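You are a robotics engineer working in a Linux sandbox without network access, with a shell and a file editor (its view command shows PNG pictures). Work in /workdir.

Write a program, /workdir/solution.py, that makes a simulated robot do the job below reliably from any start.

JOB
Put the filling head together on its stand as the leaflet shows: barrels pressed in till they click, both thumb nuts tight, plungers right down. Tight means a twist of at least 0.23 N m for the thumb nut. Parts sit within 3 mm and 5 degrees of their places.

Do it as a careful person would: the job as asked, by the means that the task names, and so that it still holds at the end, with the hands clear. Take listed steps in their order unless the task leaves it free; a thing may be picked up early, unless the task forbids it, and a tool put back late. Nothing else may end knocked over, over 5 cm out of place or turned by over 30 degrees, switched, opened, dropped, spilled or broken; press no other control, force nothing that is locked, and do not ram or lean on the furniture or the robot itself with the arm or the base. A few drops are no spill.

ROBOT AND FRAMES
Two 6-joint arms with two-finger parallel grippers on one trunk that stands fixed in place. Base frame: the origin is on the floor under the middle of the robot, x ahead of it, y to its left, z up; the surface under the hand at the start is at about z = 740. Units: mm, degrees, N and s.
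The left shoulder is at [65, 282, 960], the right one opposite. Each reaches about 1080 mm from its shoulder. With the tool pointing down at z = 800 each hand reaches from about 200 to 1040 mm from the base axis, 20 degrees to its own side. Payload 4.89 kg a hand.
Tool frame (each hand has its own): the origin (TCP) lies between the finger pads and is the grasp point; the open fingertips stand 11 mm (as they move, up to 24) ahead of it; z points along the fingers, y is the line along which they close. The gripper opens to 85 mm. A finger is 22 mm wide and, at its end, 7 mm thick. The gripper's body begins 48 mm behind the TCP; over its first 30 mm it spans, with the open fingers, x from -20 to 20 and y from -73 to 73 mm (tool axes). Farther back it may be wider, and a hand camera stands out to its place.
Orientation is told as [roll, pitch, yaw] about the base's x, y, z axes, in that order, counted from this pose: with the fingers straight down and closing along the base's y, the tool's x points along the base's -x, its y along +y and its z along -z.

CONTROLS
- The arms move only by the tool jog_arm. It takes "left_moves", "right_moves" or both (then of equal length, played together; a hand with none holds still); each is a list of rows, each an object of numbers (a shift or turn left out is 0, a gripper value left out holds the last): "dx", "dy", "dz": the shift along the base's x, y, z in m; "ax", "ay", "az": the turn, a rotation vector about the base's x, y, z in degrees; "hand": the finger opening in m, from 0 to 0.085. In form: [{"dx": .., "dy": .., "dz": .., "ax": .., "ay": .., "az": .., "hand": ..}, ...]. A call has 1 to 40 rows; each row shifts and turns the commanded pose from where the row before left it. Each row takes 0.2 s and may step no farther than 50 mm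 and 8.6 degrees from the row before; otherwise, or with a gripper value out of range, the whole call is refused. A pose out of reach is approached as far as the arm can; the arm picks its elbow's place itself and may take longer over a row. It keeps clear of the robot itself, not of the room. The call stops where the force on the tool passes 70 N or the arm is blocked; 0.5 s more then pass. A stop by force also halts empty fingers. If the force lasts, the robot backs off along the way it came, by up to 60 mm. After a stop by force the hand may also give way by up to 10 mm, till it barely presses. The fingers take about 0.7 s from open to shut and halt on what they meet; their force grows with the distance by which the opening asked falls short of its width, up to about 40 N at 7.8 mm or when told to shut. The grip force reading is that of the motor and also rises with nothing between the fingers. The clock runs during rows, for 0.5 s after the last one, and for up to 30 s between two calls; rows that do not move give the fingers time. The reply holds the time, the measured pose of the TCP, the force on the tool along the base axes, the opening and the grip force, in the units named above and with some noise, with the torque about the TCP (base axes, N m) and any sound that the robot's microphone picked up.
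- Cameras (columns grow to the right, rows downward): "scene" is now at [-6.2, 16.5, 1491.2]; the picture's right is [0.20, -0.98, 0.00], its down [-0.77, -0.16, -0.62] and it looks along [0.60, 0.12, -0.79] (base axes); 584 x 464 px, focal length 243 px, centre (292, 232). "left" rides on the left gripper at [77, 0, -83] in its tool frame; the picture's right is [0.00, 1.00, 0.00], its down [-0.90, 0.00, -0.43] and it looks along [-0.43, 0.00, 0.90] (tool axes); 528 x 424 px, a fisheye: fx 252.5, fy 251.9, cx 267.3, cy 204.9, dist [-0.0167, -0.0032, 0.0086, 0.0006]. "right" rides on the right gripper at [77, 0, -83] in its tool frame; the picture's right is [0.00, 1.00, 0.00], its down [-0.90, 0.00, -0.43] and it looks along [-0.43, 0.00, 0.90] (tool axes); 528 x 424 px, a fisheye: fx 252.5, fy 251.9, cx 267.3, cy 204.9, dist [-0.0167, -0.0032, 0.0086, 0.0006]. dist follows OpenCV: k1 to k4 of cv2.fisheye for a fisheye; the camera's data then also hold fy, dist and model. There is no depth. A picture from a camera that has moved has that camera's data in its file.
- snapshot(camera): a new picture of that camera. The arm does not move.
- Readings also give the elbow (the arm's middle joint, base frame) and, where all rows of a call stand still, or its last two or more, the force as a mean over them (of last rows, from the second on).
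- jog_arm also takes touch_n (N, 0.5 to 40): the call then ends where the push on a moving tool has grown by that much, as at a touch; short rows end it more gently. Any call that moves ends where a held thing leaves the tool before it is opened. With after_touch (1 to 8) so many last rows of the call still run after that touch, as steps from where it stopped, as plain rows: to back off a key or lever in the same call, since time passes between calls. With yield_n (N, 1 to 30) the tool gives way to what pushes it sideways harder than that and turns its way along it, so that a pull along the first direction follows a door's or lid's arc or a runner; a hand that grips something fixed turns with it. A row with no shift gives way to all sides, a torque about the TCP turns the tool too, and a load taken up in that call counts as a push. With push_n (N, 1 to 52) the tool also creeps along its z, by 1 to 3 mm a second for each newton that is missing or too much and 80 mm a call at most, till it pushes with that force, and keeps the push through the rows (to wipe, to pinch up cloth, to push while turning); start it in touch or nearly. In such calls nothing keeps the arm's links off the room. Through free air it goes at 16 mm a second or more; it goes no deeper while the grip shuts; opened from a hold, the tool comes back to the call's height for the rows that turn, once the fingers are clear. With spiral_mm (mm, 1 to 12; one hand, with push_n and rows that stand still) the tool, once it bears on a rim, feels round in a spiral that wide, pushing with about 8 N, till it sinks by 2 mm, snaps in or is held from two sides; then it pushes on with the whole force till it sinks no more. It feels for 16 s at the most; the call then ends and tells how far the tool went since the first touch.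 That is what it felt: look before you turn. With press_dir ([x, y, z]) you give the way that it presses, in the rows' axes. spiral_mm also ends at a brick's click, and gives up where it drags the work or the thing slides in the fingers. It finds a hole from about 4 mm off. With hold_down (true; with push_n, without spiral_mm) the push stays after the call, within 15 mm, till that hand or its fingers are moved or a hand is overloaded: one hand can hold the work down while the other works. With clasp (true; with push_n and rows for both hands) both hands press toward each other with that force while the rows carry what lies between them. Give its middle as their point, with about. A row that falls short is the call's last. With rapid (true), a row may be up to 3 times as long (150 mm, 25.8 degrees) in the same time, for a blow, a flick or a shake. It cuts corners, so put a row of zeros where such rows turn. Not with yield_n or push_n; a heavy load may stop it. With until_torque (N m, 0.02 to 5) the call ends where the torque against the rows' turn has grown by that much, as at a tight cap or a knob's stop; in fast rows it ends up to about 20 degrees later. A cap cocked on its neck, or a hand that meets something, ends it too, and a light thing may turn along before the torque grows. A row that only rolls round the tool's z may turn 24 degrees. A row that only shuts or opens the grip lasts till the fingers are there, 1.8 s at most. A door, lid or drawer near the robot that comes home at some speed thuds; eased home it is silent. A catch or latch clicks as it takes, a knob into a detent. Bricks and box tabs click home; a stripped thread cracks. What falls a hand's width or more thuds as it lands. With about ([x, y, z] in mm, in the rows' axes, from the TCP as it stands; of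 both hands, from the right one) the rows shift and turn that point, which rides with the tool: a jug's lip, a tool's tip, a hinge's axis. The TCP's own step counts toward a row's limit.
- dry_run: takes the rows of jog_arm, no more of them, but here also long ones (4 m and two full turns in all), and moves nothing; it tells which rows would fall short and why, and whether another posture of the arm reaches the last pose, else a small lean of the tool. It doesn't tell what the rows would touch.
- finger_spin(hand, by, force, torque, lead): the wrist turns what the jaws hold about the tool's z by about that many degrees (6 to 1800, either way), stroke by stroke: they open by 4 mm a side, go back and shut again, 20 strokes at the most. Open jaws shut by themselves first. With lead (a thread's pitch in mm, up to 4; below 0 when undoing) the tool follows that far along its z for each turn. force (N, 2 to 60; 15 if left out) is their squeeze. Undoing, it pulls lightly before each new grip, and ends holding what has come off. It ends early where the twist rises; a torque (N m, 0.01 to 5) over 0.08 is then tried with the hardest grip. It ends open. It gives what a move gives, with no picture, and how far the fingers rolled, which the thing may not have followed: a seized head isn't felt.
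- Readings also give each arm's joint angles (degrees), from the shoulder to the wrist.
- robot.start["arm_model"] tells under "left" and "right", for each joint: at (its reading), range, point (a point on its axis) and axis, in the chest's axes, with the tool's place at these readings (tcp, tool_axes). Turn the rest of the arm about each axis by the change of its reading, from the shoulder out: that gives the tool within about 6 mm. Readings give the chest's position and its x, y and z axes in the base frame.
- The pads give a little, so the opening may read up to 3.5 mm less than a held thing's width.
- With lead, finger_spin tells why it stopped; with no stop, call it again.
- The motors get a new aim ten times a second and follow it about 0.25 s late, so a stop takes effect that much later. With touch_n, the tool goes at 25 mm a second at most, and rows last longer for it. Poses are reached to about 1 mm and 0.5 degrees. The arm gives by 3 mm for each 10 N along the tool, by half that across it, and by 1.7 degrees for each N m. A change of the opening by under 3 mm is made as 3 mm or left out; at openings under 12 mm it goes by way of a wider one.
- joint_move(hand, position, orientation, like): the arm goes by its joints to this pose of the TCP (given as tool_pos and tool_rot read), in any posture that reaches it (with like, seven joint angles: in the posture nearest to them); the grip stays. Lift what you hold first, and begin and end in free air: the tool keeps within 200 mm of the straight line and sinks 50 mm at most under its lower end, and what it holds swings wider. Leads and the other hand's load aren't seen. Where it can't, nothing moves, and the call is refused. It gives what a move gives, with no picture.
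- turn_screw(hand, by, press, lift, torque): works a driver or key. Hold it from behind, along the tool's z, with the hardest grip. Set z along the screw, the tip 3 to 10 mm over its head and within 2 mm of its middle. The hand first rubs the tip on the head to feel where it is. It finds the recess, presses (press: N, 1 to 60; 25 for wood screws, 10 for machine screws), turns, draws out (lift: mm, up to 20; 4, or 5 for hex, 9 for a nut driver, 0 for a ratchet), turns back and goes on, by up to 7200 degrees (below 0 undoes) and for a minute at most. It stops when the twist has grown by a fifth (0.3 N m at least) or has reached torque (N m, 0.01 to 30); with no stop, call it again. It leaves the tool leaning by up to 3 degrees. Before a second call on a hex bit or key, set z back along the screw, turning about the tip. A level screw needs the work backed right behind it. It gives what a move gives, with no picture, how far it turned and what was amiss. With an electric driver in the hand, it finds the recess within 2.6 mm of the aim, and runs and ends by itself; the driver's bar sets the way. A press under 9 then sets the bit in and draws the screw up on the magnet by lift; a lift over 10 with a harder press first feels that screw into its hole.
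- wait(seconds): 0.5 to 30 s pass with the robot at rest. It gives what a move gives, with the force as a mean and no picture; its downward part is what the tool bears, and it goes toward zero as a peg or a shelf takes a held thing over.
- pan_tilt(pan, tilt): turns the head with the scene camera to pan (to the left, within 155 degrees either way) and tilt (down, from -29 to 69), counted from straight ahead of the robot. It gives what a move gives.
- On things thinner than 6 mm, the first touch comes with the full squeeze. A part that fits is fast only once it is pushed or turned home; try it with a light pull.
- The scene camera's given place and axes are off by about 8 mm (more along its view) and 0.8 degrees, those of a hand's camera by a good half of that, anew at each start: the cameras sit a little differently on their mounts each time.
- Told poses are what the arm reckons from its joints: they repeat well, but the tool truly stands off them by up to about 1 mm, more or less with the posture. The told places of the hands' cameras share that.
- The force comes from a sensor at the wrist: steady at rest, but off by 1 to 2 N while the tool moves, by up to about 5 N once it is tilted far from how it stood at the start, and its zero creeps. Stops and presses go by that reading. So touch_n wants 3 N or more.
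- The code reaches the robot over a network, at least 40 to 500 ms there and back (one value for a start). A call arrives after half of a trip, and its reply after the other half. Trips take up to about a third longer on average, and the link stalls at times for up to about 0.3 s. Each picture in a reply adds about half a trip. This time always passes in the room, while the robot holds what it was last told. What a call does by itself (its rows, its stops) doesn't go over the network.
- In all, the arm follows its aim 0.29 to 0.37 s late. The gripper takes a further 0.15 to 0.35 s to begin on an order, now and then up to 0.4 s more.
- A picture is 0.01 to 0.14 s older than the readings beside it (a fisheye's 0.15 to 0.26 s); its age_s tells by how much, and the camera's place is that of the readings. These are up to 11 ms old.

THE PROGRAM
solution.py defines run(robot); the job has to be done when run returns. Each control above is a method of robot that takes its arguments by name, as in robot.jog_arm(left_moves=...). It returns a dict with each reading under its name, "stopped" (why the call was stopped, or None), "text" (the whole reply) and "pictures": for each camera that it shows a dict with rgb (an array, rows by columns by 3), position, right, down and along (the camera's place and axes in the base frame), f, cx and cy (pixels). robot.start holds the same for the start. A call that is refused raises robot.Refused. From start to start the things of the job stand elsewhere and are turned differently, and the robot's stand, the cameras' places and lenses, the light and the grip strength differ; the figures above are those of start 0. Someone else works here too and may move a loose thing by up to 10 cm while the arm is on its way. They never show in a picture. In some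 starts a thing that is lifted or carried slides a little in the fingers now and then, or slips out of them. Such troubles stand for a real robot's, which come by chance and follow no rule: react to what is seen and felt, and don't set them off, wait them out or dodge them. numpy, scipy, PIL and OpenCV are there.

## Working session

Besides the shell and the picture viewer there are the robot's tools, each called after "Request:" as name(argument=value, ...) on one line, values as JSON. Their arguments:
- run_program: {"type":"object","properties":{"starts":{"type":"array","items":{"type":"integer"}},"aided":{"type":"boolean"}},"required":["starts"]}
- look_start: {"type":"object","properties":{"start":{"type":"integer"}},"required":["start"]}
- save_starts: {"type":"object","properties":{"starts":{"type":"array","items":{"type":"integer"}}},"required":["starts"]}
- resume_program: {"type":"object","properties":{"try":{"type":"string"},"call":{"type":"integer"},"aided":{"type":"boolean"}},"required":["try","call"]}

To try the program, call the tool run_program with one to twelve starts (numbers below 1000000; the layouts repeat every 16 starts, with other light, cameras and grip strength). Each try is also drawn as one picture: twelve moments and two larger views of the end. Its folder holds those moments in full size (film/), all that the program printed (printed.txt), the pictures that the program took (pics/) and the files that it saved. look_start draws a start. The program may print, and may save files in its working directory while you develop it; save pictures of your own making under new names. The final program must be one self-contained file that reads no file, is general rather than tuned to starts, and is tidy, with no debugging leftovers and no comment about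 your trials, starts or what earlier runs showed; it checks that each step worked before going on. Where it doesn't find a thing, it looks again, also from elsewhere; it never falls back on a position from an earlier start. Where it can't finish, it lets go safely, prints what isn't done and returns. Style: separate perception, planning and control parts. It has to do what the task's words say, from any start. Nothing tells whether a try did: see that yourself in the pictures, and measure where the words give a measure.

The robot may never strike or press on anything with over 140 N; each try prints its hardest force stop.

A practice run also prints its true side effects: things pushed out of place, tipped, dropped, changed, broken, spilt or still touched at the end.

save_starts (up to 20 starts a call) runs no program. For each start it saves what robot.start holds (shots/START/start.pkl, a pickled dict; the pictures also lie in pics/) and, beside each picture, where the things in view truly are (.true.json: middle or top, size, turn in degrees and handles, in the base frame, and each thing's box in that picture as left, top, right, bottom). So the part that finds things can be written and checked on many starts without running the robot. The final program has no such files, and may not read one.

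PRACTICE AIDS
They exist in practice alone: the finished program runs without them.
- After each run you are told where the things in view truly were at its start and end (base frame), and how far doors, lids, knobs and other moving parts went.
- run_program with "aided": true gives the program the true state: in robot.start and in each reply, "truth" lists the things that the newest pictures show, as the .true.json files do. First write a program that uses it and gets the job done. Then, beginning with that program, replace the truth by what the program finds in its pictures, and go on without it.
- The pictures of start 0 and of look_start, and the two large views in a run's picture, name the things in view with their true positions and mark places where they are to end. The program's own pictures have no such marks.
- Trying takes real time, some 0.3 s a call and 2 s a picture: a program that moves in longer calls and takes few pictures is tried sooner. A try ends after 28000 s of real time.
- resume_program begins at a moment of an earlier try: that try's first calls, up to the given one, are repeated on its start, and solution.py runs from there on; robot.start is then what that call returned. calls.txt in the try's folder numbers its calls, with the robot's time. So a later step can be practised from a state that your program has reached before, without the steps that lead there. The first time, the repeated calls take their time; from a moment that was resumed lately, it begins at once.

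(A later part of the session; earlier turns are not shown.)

```bash
cd /workdir && cat src/k_arm.py src/l_space.py
```

```text
# ======================================================================================================
# Planning: reach
# ======================================================================================================

class ArmModel:
    """Closed-form kinematics of one arm, in the posture that it starts in (elbow up)."""

    JOINTS = (0, 1, 3, 4, 5, 6)

    def __init__(self, model, chest):
        point = np.array(model["point"]) + chest
        axis = np.array(model["axis"])
        tool = Pose(np.array(model["tcp"]) + chest, np.array(model["tool_axes"]).T)
        side = unit(axis[1])
        self.base = point[0]
        self.wrist_to_tcp = (tool.p - point[5]) @ tool.axis
        wrist = tool.p - self.wrist_to_tcp * tool.axis
        self.offsets = [(q - self.base) @ side for q in (point[1], point[4], wrist)]
        self.upper, self.fore, self.link = (
            norm(cross(b - a, side))
            for a, b in ((point[1], point[3]), (point[3], point[4]), (point[4], wrist)))
        self.limits = np.array(model["range"])[list(self.JOINTS)]
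        angles, _, own_axes = self._solve(tool)
        self.signs = np.sign(np.sum(axis[list(self.JOINTS)] * own_axes, axis=1))
        self.zeros = np.array(model["at"])[list(self.JOINTS)] - self.signs * angles

    def _solve(self, tool, slack=0.0):
        wrist = tool.p - self.wrist_to_tcp * tool.axis
        flat = (wrist - self.base)[:2]
        if np.hypot(*flat) < abs(self.offsets[2]) + 60:
            return None
        azimuth = np.degrees(np.arctan2(flat[1], flat[0]) - np.arcsin(self.offsets[2] / np.hypot(*flat)))
        out, side = heading(azimuth), heading(azimuth + 90)
        link = unit(cross(tool.axis, side))
        knuckle = wrist - self.link * link
        span = knuckle - self.base - self.offsets[2] * side
        reach = norm(span)
        if not 150 < reach < self.upper + self.fore - 2 - 12 * slack:
            return None
        lift = np.arccos((self.upper ** 2 + reach ** 2 - self.fore ** 2) / (2 * self.upper * reach))
        upper = turn(-np.degrees(lift) * side) @ span * (self.upper / reach)
        angles = np.array([
            azimuth, angle_about(out, upper, side), angle_about(upper, span - upper, side),
            angle_about(span - upper, link, side), angle_about(side, tool.axis, link),
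            angle_about(link, tool.R[:, 0], tool.axis)])
        shoulder, fore = (self.base + offset * side for offset in self.offsets[:2])
        outward = np.sign(self.offsets[2]) * side
        limbs = [(shoulder, shoulder + upper, 62), (fore + upper, fore + span, 48),
                 (fore + span - 15 * outward, knuckle, 52), (knuckle - 15 * link, wrist, 52),
                 (wrist - 15 * tool.axis, wrist + 60 * tool.axis, 48)]
        return angles, limbs, np.array([Z, side, side, side, link, tool.axis])

    def posture(self, tool, slack=1.0):
        """Joint angles and limbs (capsules: end, end, radius), or None where the pose is out of reach."""
        solved = self._solve(tool, slack)
        if solved is None:
            return None
        middle = self.limits.mean(axis=1)
        joints = middle + wrap(self.zeros + self.signs * solved[0] - middle)
        if np.any(joints < self.limits[:, 0] + 4 * slack) or np.any(joints > self.limits[:, 1] - 4 * slack):
            return None
        if abs(abs(joints[4]) - 90) > 70 - 5 * slack:
            return None
        return joints, solved[1]


def tilt_and_roll(axes):
    tilt = swing(-Z, axes[:, 2])
    return rotvec(tilt), angle_about(Y, tilt.T @ axes[:, 1], Z)


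def hand_axes(yaw, lean=0.0):
    """Fingers down, with the camera looking along yaw; lean raises the fingers toward that side."""
    return turn(yaw * Z) @ turn(-lean * Y) @ TOOL_DOWN


def glide(arm, start, goal, spacing=15.0):
    """Poses along a straight move, rolling the way that the wrist allows; None where the arm can't follow."""
    (tilt, roll), (last_tilt, last_roll) = tilt_and_roll(start.R), tilt_and_roll(goal.R)
    short = wrap(last_roll - roll)
    for rolled in (short, short - np.copysign(360, short)):
        count = int(max(norm(goal.p - start.p), 3 * (norm(last_tilt - tilt) + abs(rolled))) / spacing) + 1
        poses = [Pose(start.p + u * (goal.p - start.p),
                      turn(tilt + u * (last_tilt - tilt)) @ hand_axes(roll + u * rolled))
                 for u in np.linspace(0, 1, count + 1)]
        postures = [arm.posture(pose) for pose in poses[1:]]
        first = arm.posture(start, slack=0)
        if first and all(postures) and np.abs(np.diff([p[0] for p in [first] + postures], axis=0)).max() < 30:
            return poses
    return None


# ======================================================================================================
# Planning: free space
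# ======================================================================================================

TRUNK = block(0, 0, 150, 250, 0, 1600)
ROOMY = 14.0


class Cloud:
    """Points on a body, in small clumps, each clump with the margin that it is given."""

    def __init__(self, *groups):
        clumps = [(clump, margin) for points, margin in groups for clump in self._split(points)]
        self.points = np.array([np.resize(clump, (20, 3)) for clump, _ in clumps])
        self.margins = np.array([margin for _, margin in clumps])
        self.middles = self.points.mean(axis=1)
        self.radii = norm(self.points - self.middles[:, None]).max(axis=1)

    def _split(self, points):
        if len(points) <= 20:
            return [points]
        ordered = points[np.argsort(points[:, np.ptp(points, axis=0).argmax()], kind="stable")]
        return [clump for half in np.array_split(ordered, 2) for clump in self._split(half)]


def outer_skin(solids, spacing):
    skins = [solid.skin(spacing) for solid in solids]
    return np.vstack([skin[np.all([other.distance(skin) > -0.5 for other in solids], axis=0)] for skin in skins])


@lru_cache(maxsize=None)
def hand_cloud(opening):
    solids = finger_solids(opening)
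    tips = [solid for index, solid in enumerate(solids) if index % 5 < 2]
    links = [solid for solid in solids if solid not in tips]
    return Cloud((outer_skin(tips, 4), 0), (outer_skin(links, 8), 2), (outer_skin(PALM_SOLIDS + MOUNTED_SOLIDS, 14), 7))


@lru_cache(maxsize=None)
def part_cloud(kind):
    return Cloud((kind.skin, 0))


def arm_solids(arm, tool):
    """A generous hull of an arm and its hand."""
    posture = arm.posture(tool, slack=0)
    hull = placed([post(0, 0, 72, -150, 25), block(70, 0, 42, 28, -135, -68)], tool)
    return hull + [Cylinder(Pose((a + b) / 2, axes_along(b - a)), [radius, radius, norm(b - a) / 2 + radius / 2])
                   for a, b, radius in (posture[1] if posture else [])]


class Space:
    """Where one arm may go: within its reach, above the floor and clear of the solids."""

    def __init__(self, arm, solids, floor):
        self.arm, self.solids, self.floor = arm, solids, floor
        self.places, self.axes, self.halves, self.round, corners = map(np.array, zip(
            *[(solid.pose.p, solid.pose.R, solid.half, isinstance(solid, Cylinder), solid.corners) for solid in solids]))
        self.low, self.high = corners.min(axis=1), corners.max(axis=1)

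    def _distances(self, which, points):
        local = np.abs((points - self.places[which, None]) @ self.axes[which])
        x, y, z = np.moveaxis(local, 2, 0)
        round_ = self.round[which, None]
        x, y, z = (np.where(round_, np.hypot(x, y), x), y * ~round_, z) - self.halves[which].T[..., None]
        outside = np.sqrt(np.maximum(x, 0) ** 2 + np.maximum(y, 0) ** 2 + np.maximum(z, 0) ** 2)
        return outside + np.minimum(np.maximum(np.maximum(x, y), z), 0)

    def _ball_gaps(self, middles, radii, enough):
        """The solids that come near any of the balls, and each one's gap to each ball."""
        reach = radii[:, None] + enough
        boxed = (self.low < (middles + reach).max(axis=0)) & (self.high > (middles - reach).min(axis=0))
        which = np.flatnonzero(boxed.all(axis=1))
        return which, self._distances(which, middles) - radii

    def body_gap(self, cloud, pose, enough=ROOMY):
        """From a body to the nearest solid, less its margins; enough at the most."""
        which, gaps = self._ball_gaps(pose.to_world(cloud.middles), cloud.radii + cloud.margins, enough)
        solids, clumps = np.nonzero(gaps < enough)
        gaps = self._distances(which[solids], pose.to_world(cloud.points[clumps])) - cloud.margins[clumps, None]
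        return gaps.min(initial=enough)

    def gap(self, tool, opening, load=None, enough=ROOMY):
        """How far the arm, the hand and its load (kind, pose in the tool) keep from the solids; below zero if not."""
        for cloud, pose in [(hand_cloud(round(opening)), tool)] + ([(part_cloud(load[0]), tool * load[1])] if load else []):
            if ((cloud.points @ pose.R[2]).min(axis=1) - cloud.margins).min() + pose.p[2] < self.floor:
                return -np.inf
            enough = self.body_gap(cloud, pose, enough)
            if enough < -3:
                return enough
        posture = self.arm.posture(tool)
        if posture is None:
            return -np.inf
        ends, radii = np.array([limb[:2] for limb in posture[1][1:]]), np.array([limb[2] + 8 for limb in posture[1][1:]])
        limbs, shares = np.repeat(np.arange(4), [9, 3, 3, 3]), np.r_[np.linspace(0.3, 1, 9), [0, 0.5, 1] * 3][:, None]
        middles = ends[limbs, 0] * (1 - shares) + ends[limbs, 1] * shares
        if (middles[:, 2] - radii[limbs]).min() < self.floor:
            return -np.inf
        return self._ball_gaps(middles, radii[limbs], enough)[1].min(initial=enough)

    def gap_along(self, tool, shift, opening, enough):
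        """The least gap on a short straight move."""
        for share in np.linspace(1, 0, int(norm(shift) / 10) + 1, endpoint=False):
            enough = self.gap(tool.shifted(share * shift), opening, None, enough)
            if enough < 0:
                break
        return enough

    def route(self, start, goal, opening, load=None):
        """The corners of a clear way that rises no more than it must, or None."""
        ends = [(pose, min(self.gap(pose, opening, load), ROOMY)) for pose in (start, goal)]
        if ends[1][1] < 0:
            return None
        verdicts = {}

        def wanted(pose):
            return min([ROOMY] + [gap + 0.15 * norm(pose.p - end.p) for end, gap in ends]) - 1

        def clear(a, b):
            if (a, b) not in verdicts:
                poses = glide(self.arm, a, b)
                verdicts[a, b] = poses is not None and all(
                    self.gap(pose, opening, load) >= max(wanted(pose), -2.9) for pose in poses[1::2] + poses[2::2])
            return verdicts[a, b]

        for vias in self._detours(start, goal):
            corners = [start] + vias + [goal]
            if all(clear(a, b) for a, b in zip(corners, corners[1:])):
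                return corners[1:]
        return None

    def _detours(self, start, goal):
        yield []
        heights = [self.floor + rise for rise in (80, 120, 160, 200, 250, 310)]
        raised = {(pose, height): pose.shifted((height - pose.p[2]) * Z) for pose in (start, goal) for height in heights
                  if height > pose.p[2] + 15}
        for height in heights:
            first, last = ([raised[pose, height]] if (pose, height) in raised else [] for pose in (start, goal))
            yield from (first, last, first + last)
        random = np.random.default_rng(2)
        for _ in range(150):
            place = (start.p + goal.p) / 2 + [-80, 0, 0] + random.normal(0, 110, 3)
            place[2] = self.floor + random.uniform(150, 380)
            middle = Pose(place, hand_axes(tilt_and_roll(random.choice([start, goal]).R)[1]))
            first, last = ([pose.shifted(random.uniform(20, 150) * random.choice([Z, -pose.axis]))]
                           for pose in (start, goal))
            yield first * random.integers(2) + [middle] + last * random.integers(2)


def viewpoints(camera, point, distance):
    """Tool poses from which the camera sees the point from that far, well clear of the fingers."""
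    ahead = camera.mount.p + distance * unit([-0.27, 0, 1])
    for yaw, lean in product(range(-150, 181, 30), (-25, -5, 15, 35)):
        axes = hand_axes(yaw, lean)
        yield Pose(point - axes @ ahead, axes)
```

```bash
cd /workdir && cat src/m_grips.py src/n_hand.py
```

```text
# ======================================================================================================
# Planning: grips, picks and placements
# ======================================================================================================

Grip = namedtuple("Grip", "tool width fits cost")
Pick = namedtuple("Pick", "hand part grip tool opening approach lift")
Placement = namedtuple("Placement", "tool short retreat")

TIGHTEST = 0.4
RELEASE = 4.5


def slanted(width, slant, bite, low, flipped):
    """The tool in the frame of a part whose axis it grips across, pointing toward the part's x.

    slant: the angle between the fingers and the part's downward axis.
    bite: how far the pads' leading corner reaches past that axis; low: the height of their lower corner.
    """
    sine, cosine = np.sin(np.radians(slant)), np.cos(np.radians(slant))
    along = np.array([sine, 0, -cosine])
    tip = np.array([bite - PAD_HALF_WIDTH * abs(cosine), 0, low + PAD_HALF_WIDTH * sine])
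    return Pose(tip - fingertip(width) * along, axes_from(along, -Y if flipped else Y))


def contact_length(solid, held):
    """Over what length of its axis the pads touch this solid of a part that has that pose in the tool."""
    x, _, z = held.to_world(solid.pose.p + np.outer(spread(solid.half[2], 0.5), Z)).T
    tip = fingertip(2 * solid.half[0])
    return 0.5 * np.sum((np.abs(x) < PAD_HALF_WIDTH) & (z < tip) & (z > tip - PAD_LENGTH))


@lru_cache(maxsize=None)
def grips(kind):
    """All grips for a kind of part; fits tells whether it can be fitted to the head when held so."""
    from_above = {NOZZLE: [12.5], BARREL: [14], PLATE: [-12, -2.7], NUT: [-4.5], PLUNGER: [38]}[kind]
    from_aside = {NOZZLE: [12.5, 16, 7], BARREL: [4, -8, 16, -20, 26, -34], PLATE: [], NUT: [-7.5], PLUNGER: [38, 43]}[kind]
    found = []
    for flipped in (False, True):
        for low in from_above:
            tool = slanted(kind.width, 0, PAD_HALF_WIDTH, low, flipped)
            found.append(Grip(tool if kind.round else Pose(R=turn(90 * Z)) * tool, kind.width, True, low / 100))
        for slant, shallow, low in product((35, 45, 55, 65, 78, 90, 110, 130), (0, 3), from_aside):
            tool = slanted(kind.width, slant, kind.width / 2 - 1.3 - shallow, low, flipped)
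            contact = contact_length(kind.body, tool.inverse())
            cost = abs(slant - 50) / 15 + 0.4 * shallow + 0.25 * max(0, 14 - contact) + abs(low - from_aside[0]) / 30
            if contact >= 7:
                found.append(Grip(tool, kind.width, slant <= 65 and kind is not NUT, cost))
        if kind is NOZZLE:
            found += [Grip(slanted(12, slant, bite, low, flipped), 12, False, 3 + (9 - bite) / 2)
                      for slant, low in ((90, -12.5), (105, -12), (120, -11)) for bite in (9, 6, 4)]
        for bite, aside in product({NOZZLE: [-7.3], BARREL: [9.3]}.get(kind, []), (0, -4, 4)):
            length = 2 * kind.body.half[2]
            tool = Pose(kind.body.pose.p + [bite - fingertip(length), aside, 0], axes_from(X, -Z if flipped else Z))
            found.append(Grip(tool, length, False, 4 + abs(aside) / 8))
    palm = PALM_SOLIDS + MOUNTED_SOLIDS
    return [grip for grip in found if not near(palm, grip.tool.to_local(kind.skin), 6)]


def aspects(kind, pose):
    """The frames that the part could as well be given, by its symmetry, with x about as far down as it goes."""
    ends = [pose, pose.nudged([0, 0, 0, 180, 0, 0])] if kind.reversible else [pose]
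    if not kind.round:
        return [(end, 0.0) for end in ends]
    if abs(pose.axis[2]) > 0.8:
        return [(Pose(end.p, axes_from(end.axis, heading(yaw))), 0.0) for end in ends for yaw in range(0, 360, 15)]
    level = [Pose(end.p, axes_from(end.axis, cross(Z, end.axis))) for end in ends]
    return [(end.nudged([0, 0, 0, 0, 0, spin]), abs(spin) / 8) for end in level for spin in (0, -10, 10, -22, 22)]


def cheapest(searches):
    """The cost and the result of the best of many searches, or None.

    Each search yields its cost so far with None as it works, and at last its whole cost with its result.
    """
    queue = [(0.0, index, None, search) for index, search in enumerate(searches)]
    while queue:
        cost, index, result, search = heapq.heappop(queue)
        if result is not None:
            return cost, result
        step = next(search, None)
        if step is not None:
            heapq.heappush(queue, (step[0], index, step[1], search))
    return None


def crowding(gap):
    """The cost of a tight place; none from 6 mm on."""
    return 12 / (min(gap, 6) + 1) - 12 / 7


def way_out(space, tool, opening, enough):
    """The gap and the shift of the best short move of the empty hand away from a part."""
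    best = -np.inf, None
    for way in (-tool.axis, Z, Z - tool.axis):
        if best[0] < enough - 0.2:
            best = max(best, (space.gap_along(tool, 45 * unit(way), opening, enough), 45 * unit(way)), key=lambda b: b[0])
    return best


def plan_lift(space, part, tool, width):
    """The shifts that take a gripped part out of where it lies, or None."""
    cloud = part_cloud(part.kind)
    if abs(part.pose.axis[2]) > 0.9:
        return [45 * Z]
    least = space.body_gap(cloud, part.pose, 0.5) - 0.8
    for aside in [0 * Z] + [reach * heading(yaw) + 2 * Z for reach in (8, 16, 28) for yaw in range(0, 360, 45)]:
        stops = [share * aside for share in (0.5, 1)] + [aside + rise * Z for rise in range(4, 41, 6)]
        if (all(space.body_gap(cloud, part.pose.shifted(stop), 1) > least for stop in stops)
                and all(space.gap(tool.shifted(stop), width, None, 1) > 0 for stop in stops)):
            return [aside, 40 * Z] if norm(aside) else [40 * Z]
    return None


def search_pick(space, hand, part, grip, tool, cost):
    """A search (see cheapest) for how to come to this grip and leave with the part."""
    cost += grip.cost + max(0, angle(tool.axis, -Z) - 35) / 12
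    yield cost, None
    shut = space.gap(tool, grip.width, None, 6)
    if shut < TIGHTEST:
        return
    yield cost + crowding(shut), None
    best = TIGHTEST, None, None
    for opening in sorted({min(grip.width + extra, WIDEST) for extra in (16, 10, 6)}, reverse=True):
        gap = space.gap(tool, opening, None, min(shut, (opening - grip.width) / 2))
        if gap > best[0]:
            gap, approach = way_out(space, tool, opening, gap)
            best = max(best, (gap, opening, approach), key=lambda option: option[0])
    if best[1]:
        yield cost + crowding(best[0]), None
        lift = plan_lift(space, part, tool, grip.width)
        if lift:
            yield cost + crowding(best[0]) + len(lift) - 1, Pick(hand, part, grip, tool, *best[1:], lift)


def search_placement(space, tool, width, short, rise, cost):
    """A search (see cheapest) for how to come down from so high and let go, so far short of this pose."""
    yield cost, None
    end, opening = tool.shifted(short * Z), min(width + RELEASE, WIDEST)
    gap = space.gap(end, opening, None, 6)
    if gap >= TIGHTEST:
        yield cost + crowding(gap), None
        gap, retreat = way_out(space, end, opening, space.gap_along(end, rise * Z, width, gap))
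        if gap >= TIGHTEST:
            yield cost + crowding(gap), Placement(end, short, retreat)


def twist(arm, tool):
    """The cost of a tool that doesn't face the way that comes easiest to the arm."""
    facing = tool.axis if angle(tool.axis, -Z) > 15 else -tool.R[:, 0]
    return abs(wrap(bearing(facing) - bearing(tool.p - arm.base) / 2)) / 90


def best_placement(space, kind, held, seat, near_to=None):
    """The cost and the best way to put a part, held so, into the seat; None if there is none."""
    def search(yaw, short):
        tool = seat.nudged([0, 0, 0, 0, 0, yaw]) * held.inverse()
        cost = norm(rotvec(tool.R @ near_to.R.T)) / 10 if near_to else twist(space.arm, tool)
        return search_placement(space, tool, kind.width, short, kind.entry + 12, cost + short / 5)

    return cheapest(search(yaw, short) for yaw in range(0, 360, 15 if kind.round else 180)
                    for short in ((2, 5, 8, 12) if kind is NOZZLE else (0,)))


class Planner:
    """Chooses the hand, the part and the grip for the next move, given the scene and where the hands are."""

    def __init__(self, scene, hands):
        self.scene, self.hands = scene, hands
        self.active, self.failed = None, []

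    def space(self, hand, without=(), clearance=0.8, parked=False):
        """The hand's space; the other arm is taken where it is, or where it will be once it has made way."""
        others = [solid for other in self.hands if other is not hand
                  for solid in arm_solids(other.arm, other.park if parked else other.pose)]
        return Space(hand.arm, [TRUNK] + others + self.scene.obstacles(without), self.scene.table + clearance)

    def _pick_searches(self, hand, part, only_fitting):
        space = self.space(hand, [part], parked=True)
        cost = 0.7 * (hand is not self.active) + norm(part.pose.p - hand.arm.base) / 400
        for grip in grips(part.kind):
            for frame, spin in aspects(part.kind, part.pose) if grip.fits or not only_fitting else []:
                tool = frame * grip.tool
                if tool.axis[2] < -0.42:
                    tried = sum(norm(tool.p - old.p) < 6 and abs(tool.axis @ old.axis) > 0.99 for old in self.failed)
                    yield space, search_pick(space, hand, part, grip, tool, cost + spin + 3 * tried)

    def fitting(self, parts, seat, placements=None):
        """The cost and the best pick from which one of the parts can go straight to the seat, or None."""
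        placements = {} if placements is None else placements

        def search(space, picking):
            for cost, pick in picking:
                yield cost, None
                if pick:
                    key = pick.hand, pick.grip
                    if key not in placements:
                        placements[key] = best_placement(space, pick.part.kind, pick.grip.tool.inverse(), seat)
                    if placements[key]:
                        yield cost + placements[key][0], pick

        return cheapest(search(*entry) for hand in self.hands for part in parts
                        for entry in self._pick_searches(hand, part, True))

    def any_pick(self, parts):
        """The cost and the best pick of one of the parts, whatever the grip, or None."""
        return cheapest(picking for hand in self.hands for part in parts
                        for _, picking in self._pick_searches(hand, part, False))

    def next_pick(self, parts, seat):
        """The pick to make, and whether its part goes to the seat or is only laid out on the open table."""
        direct = self.fitting(parts, seat)
        indirect = None if direct and direct[0] < 8 else self.any_pick(parts)
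        if direct and (not indirect or direct[0] < indirect[0] + 4):
            return direct[1], True
        if not indirect:
            skin = np.vstack([part.pose.to_world(part.kind.skin) for part in parts])
            indirect = self.any_pick([other for other in self.scene.parts
                                      if other.seat is None and other not in parts and near(other.solids, skin, 45)])
        return indirect and (indirect[1], False)

    def laying_out(self, hand, part, held, width, seat):
        """How to lay a held part on the open table, so that it can go from there to the seat if one is given."""
        kind, scene, placements = part.kind, self.scene, {}
        space = self.space(hand, [part], clearance=-3)
        solids = scene.obstacles([part])

        def search(pose, cost):
            tool = pose * held.inverse()
            for cost, placement in search_placement(space, tool, width, 0, 40, cost + twist(hand.arm, tool) / 2):
                yield cost, None
                if placement:
                    kept, part.pose = part.pose, pose
                    after = self.fitting([part], seat, placements) if seat else (0,)
                    part.pose = kept
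                    if after:
                        yield cost + max(0, after[0] - 5), placement

        def searches():
            for x, y in grid(np.arange(-300, 100, 45), np.arange(-400, 401, 50)):
                place = scene.station.to_world([x, y, 0])
                inside = np.all(([x, y] > scene.bounds[0] + 110) & ([x, y] < scene.bounds[1] - 110))
                room = min(solid.distance(place + 10 * Z) for solid in solids) - kind.skin.max()
                for yaw in range(0, 360, 30) if inside and room > 35 else []:
                    axes = turn(yaw * Z) @ turn(kind.tilts[0] * Y)
                    cost = norm(place - part.pose.p) / 200 + max(0, 70 - room) / 15 + max(0, x + 200) / 60
                    if kind.tilts[0] and seat:
                        cost += angle(axes[:, 2], unit((hand.arm.base - place) * [1, 1, 0])) / 40
                    yield search(Pose(place + kind.height(axes) * Z, axes), cost)

        best = cheapest(searches())

    def viewpoint(self, hand, kind, pose, seen_from, without=()):
        """A free pose from which the hand's camera sees much of a part there, from a side that is new; or None."""
        space, skin = self.space(hand, clearance=20), pose.to_world(kind.painted[0].skin(12))
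        point, hiders = pose.to_world(kind.blob), near(self.scene.solids(without), pose.p, 150)

        def search(tool, distance):
            eye = tool.to_world(hand.camera.mount.p)
            apart = min([angle(eye - point, other - point) for other in seen_from] + [40])
            cost = distance / 100 + (40 - apart) / 8 + norm(tool.p - hand.pose.p) / 300
            cost += norm(rotvec(tool.R @ hand.pose.R.T)) / 120
            yield cost, None
            if space.gap(tool, hand.opening) >= ROOMY:
                yield cost + 6 * (1 - unhidden(skin, eye, hiders).mean()), tool

        best = cheapest(search(tool, distance) for distance in (230, 300)
                        for tool in viewpoints(hand.camera, point, distance))


# ======================================================================================================
# Control: one hand
# ======================================================================================================

TOUCH = 5.0
STILL = [{}, {}]


class Mishap(Exception):
    """A step that didn't go as planned."""


class Dropped(Mishap):
    """The part has left the fingers."""


def row(start, goal):
    step = np.r_[(goal.p - start.p) / 1000, rotvec(goal.R @ start.R.T)]
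    return dict(zip(("dx", "dy", "dz", "ax", "ay", "az"), step.tolist()))


class Hand:
    """One arm with its gripper and its camera, and the part that it holds."""

    def __init__(self, robot, side, readings):
        self.robot, self.side, self.readings = robot, side, readings
        self.sign = 1 if side == "left" else -1
        self.arm = ArmModel(robot.start["arm_model"][side], readings["chest position"])
        self.camera = Camera(robot.start["pictures"][side], self.told)
        self.park = Pose([380, 480 * self.sign, TABLE_HEIGHT + 380], TOOL_DOWN)
        self.part = self.held = self.width = None
        self.clicks = 0

    @property
    def told(self):
        axes = Rotation.from_euler("xyz", self.readings[f"{self.side}_tool_rot"], degrees=True).as_matrix()
        return Pose(self.readings[f"{self.side}_tool_pos"], axes @ TOOL_DOWN)

    @property
    def pose(self):
        return self.told.shifted(self.camera.arm_error)

    @property
    def opening(self):
        return min(self.readings[f"{self.side}_width"], WIDEST)

    @property
    def load(self):
        return self.part and (self.part.kind, self.held)

    def view(self, picture):
        return View(self.camera, picture, self.told, self.opening)

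    def look(self):
        return self.view(self.robot.snapshot(camera=self.side)["pictures"][self.side])

    def _call(self, control, **arguments):
        """Runs one control and takes in its readings; returns why it stopped early, or None."""
        try:
            reply = control(**arguments)
        except self.robot.Refused as refusal:
            raise Mishap(f"the {self.side} arm refused a move: {refusal}") from None
        self.readings.update(reply)
        self.clicks += any(line.startswith("heard") and ("snap" in line or "click" in line)
                           for line in reply["text"].splitlines())
        if self.part:
            self.part.pose = self.pose * self.held
            if self.opening < self.width - 4:
                raise Dropped(f"the {self.part.kind.name} slipped out of the {self.side} hand")
        return reply["stopped"]

    def jog(self, rows, **options):
        for first in range(0, len(rows), 40):
            stopped = self._call(self.robot.jog_arm, **{f"{self.side}_moves": rows[first:first + 40]}, **options)
            if stopped:
                return stopped
        return None

    def follow(self, corners, pace, opening=None):
        """Goes through free air from corner to corner, so many mm a row, and then sets the fingers."""
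        rows, start = [], self.pose
        for corner in corners:
            poses = glide(self.arm, start, corner, min(pace, 24)) or [start, corner]
            rows += [row(a, b) for a, b in zip(poses, poses[1:])] + STILL
            start = corner
        if opening is not None and abs(opening - self.opening) > 1:
            rows.append({"hand": opening / 1000})
        stopped = self.jog(rows)
        if stopped or norm(self.pose.p - start.p) > 6:
            raise Mishap(f"the {self.side} arm didn't get where it was sent: {stopped or 'out of reach'}")

    def settle(self, goal):
        """Comes to a nearby pose as exactly as the arm can."""
        for _ in range(3):
            if norm(self.pose.p - goal.p) < 0.25 and norm(rotvec(goal.R @ self.pose.R.T)) < 0.2:
                break
            self.follow([goal], 10)

    def feel(self, shift, pace, touch=TOUCH):
        """Makes a straight move of so many mm a row that ends at a touch; returns how much of it is left."""
        goal, count = self.pose.p + shift, int(np.ceil(norm(shift) / pace))
        if count:
            self.jog([row(Pose(), Pose(shift / count))] * count + STILL, touch_n=touch)
        return float((goal - self.pose.p) @ unit(shift))

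    def feel_for_hole(self, push):
        """Bears on a rim and feels round till the part sinks in."""
        self.jog(STILL, push_n=push, spiral_mm=4, press_dir=[0, 0, -1])

    def shut(self):
        self.jog([{"hand": 0.0}] + STILL)

    def hold(self, part, held):
        self.part, self.held, self.width = part, held, self.opening
        part.pose = self.pose * held

    def let_go(self, opening):
        self.part = None
        self.jog([{"hand": min(opening, WIDEST) / 1000}] + STILL)

    def screw(self, degrees, pitch, torque):
        """Turns what lies between the fingers, up to this torque; returns how far, and whether it got there."""
        self.part = None
        stopped = self._call(self.robot.finger_spin, hand=self.side, by=degrees, lead=pitch, torque=torque)
        return self.readings["fingers rolled"], "torque asked for" in (stopped or "")
```

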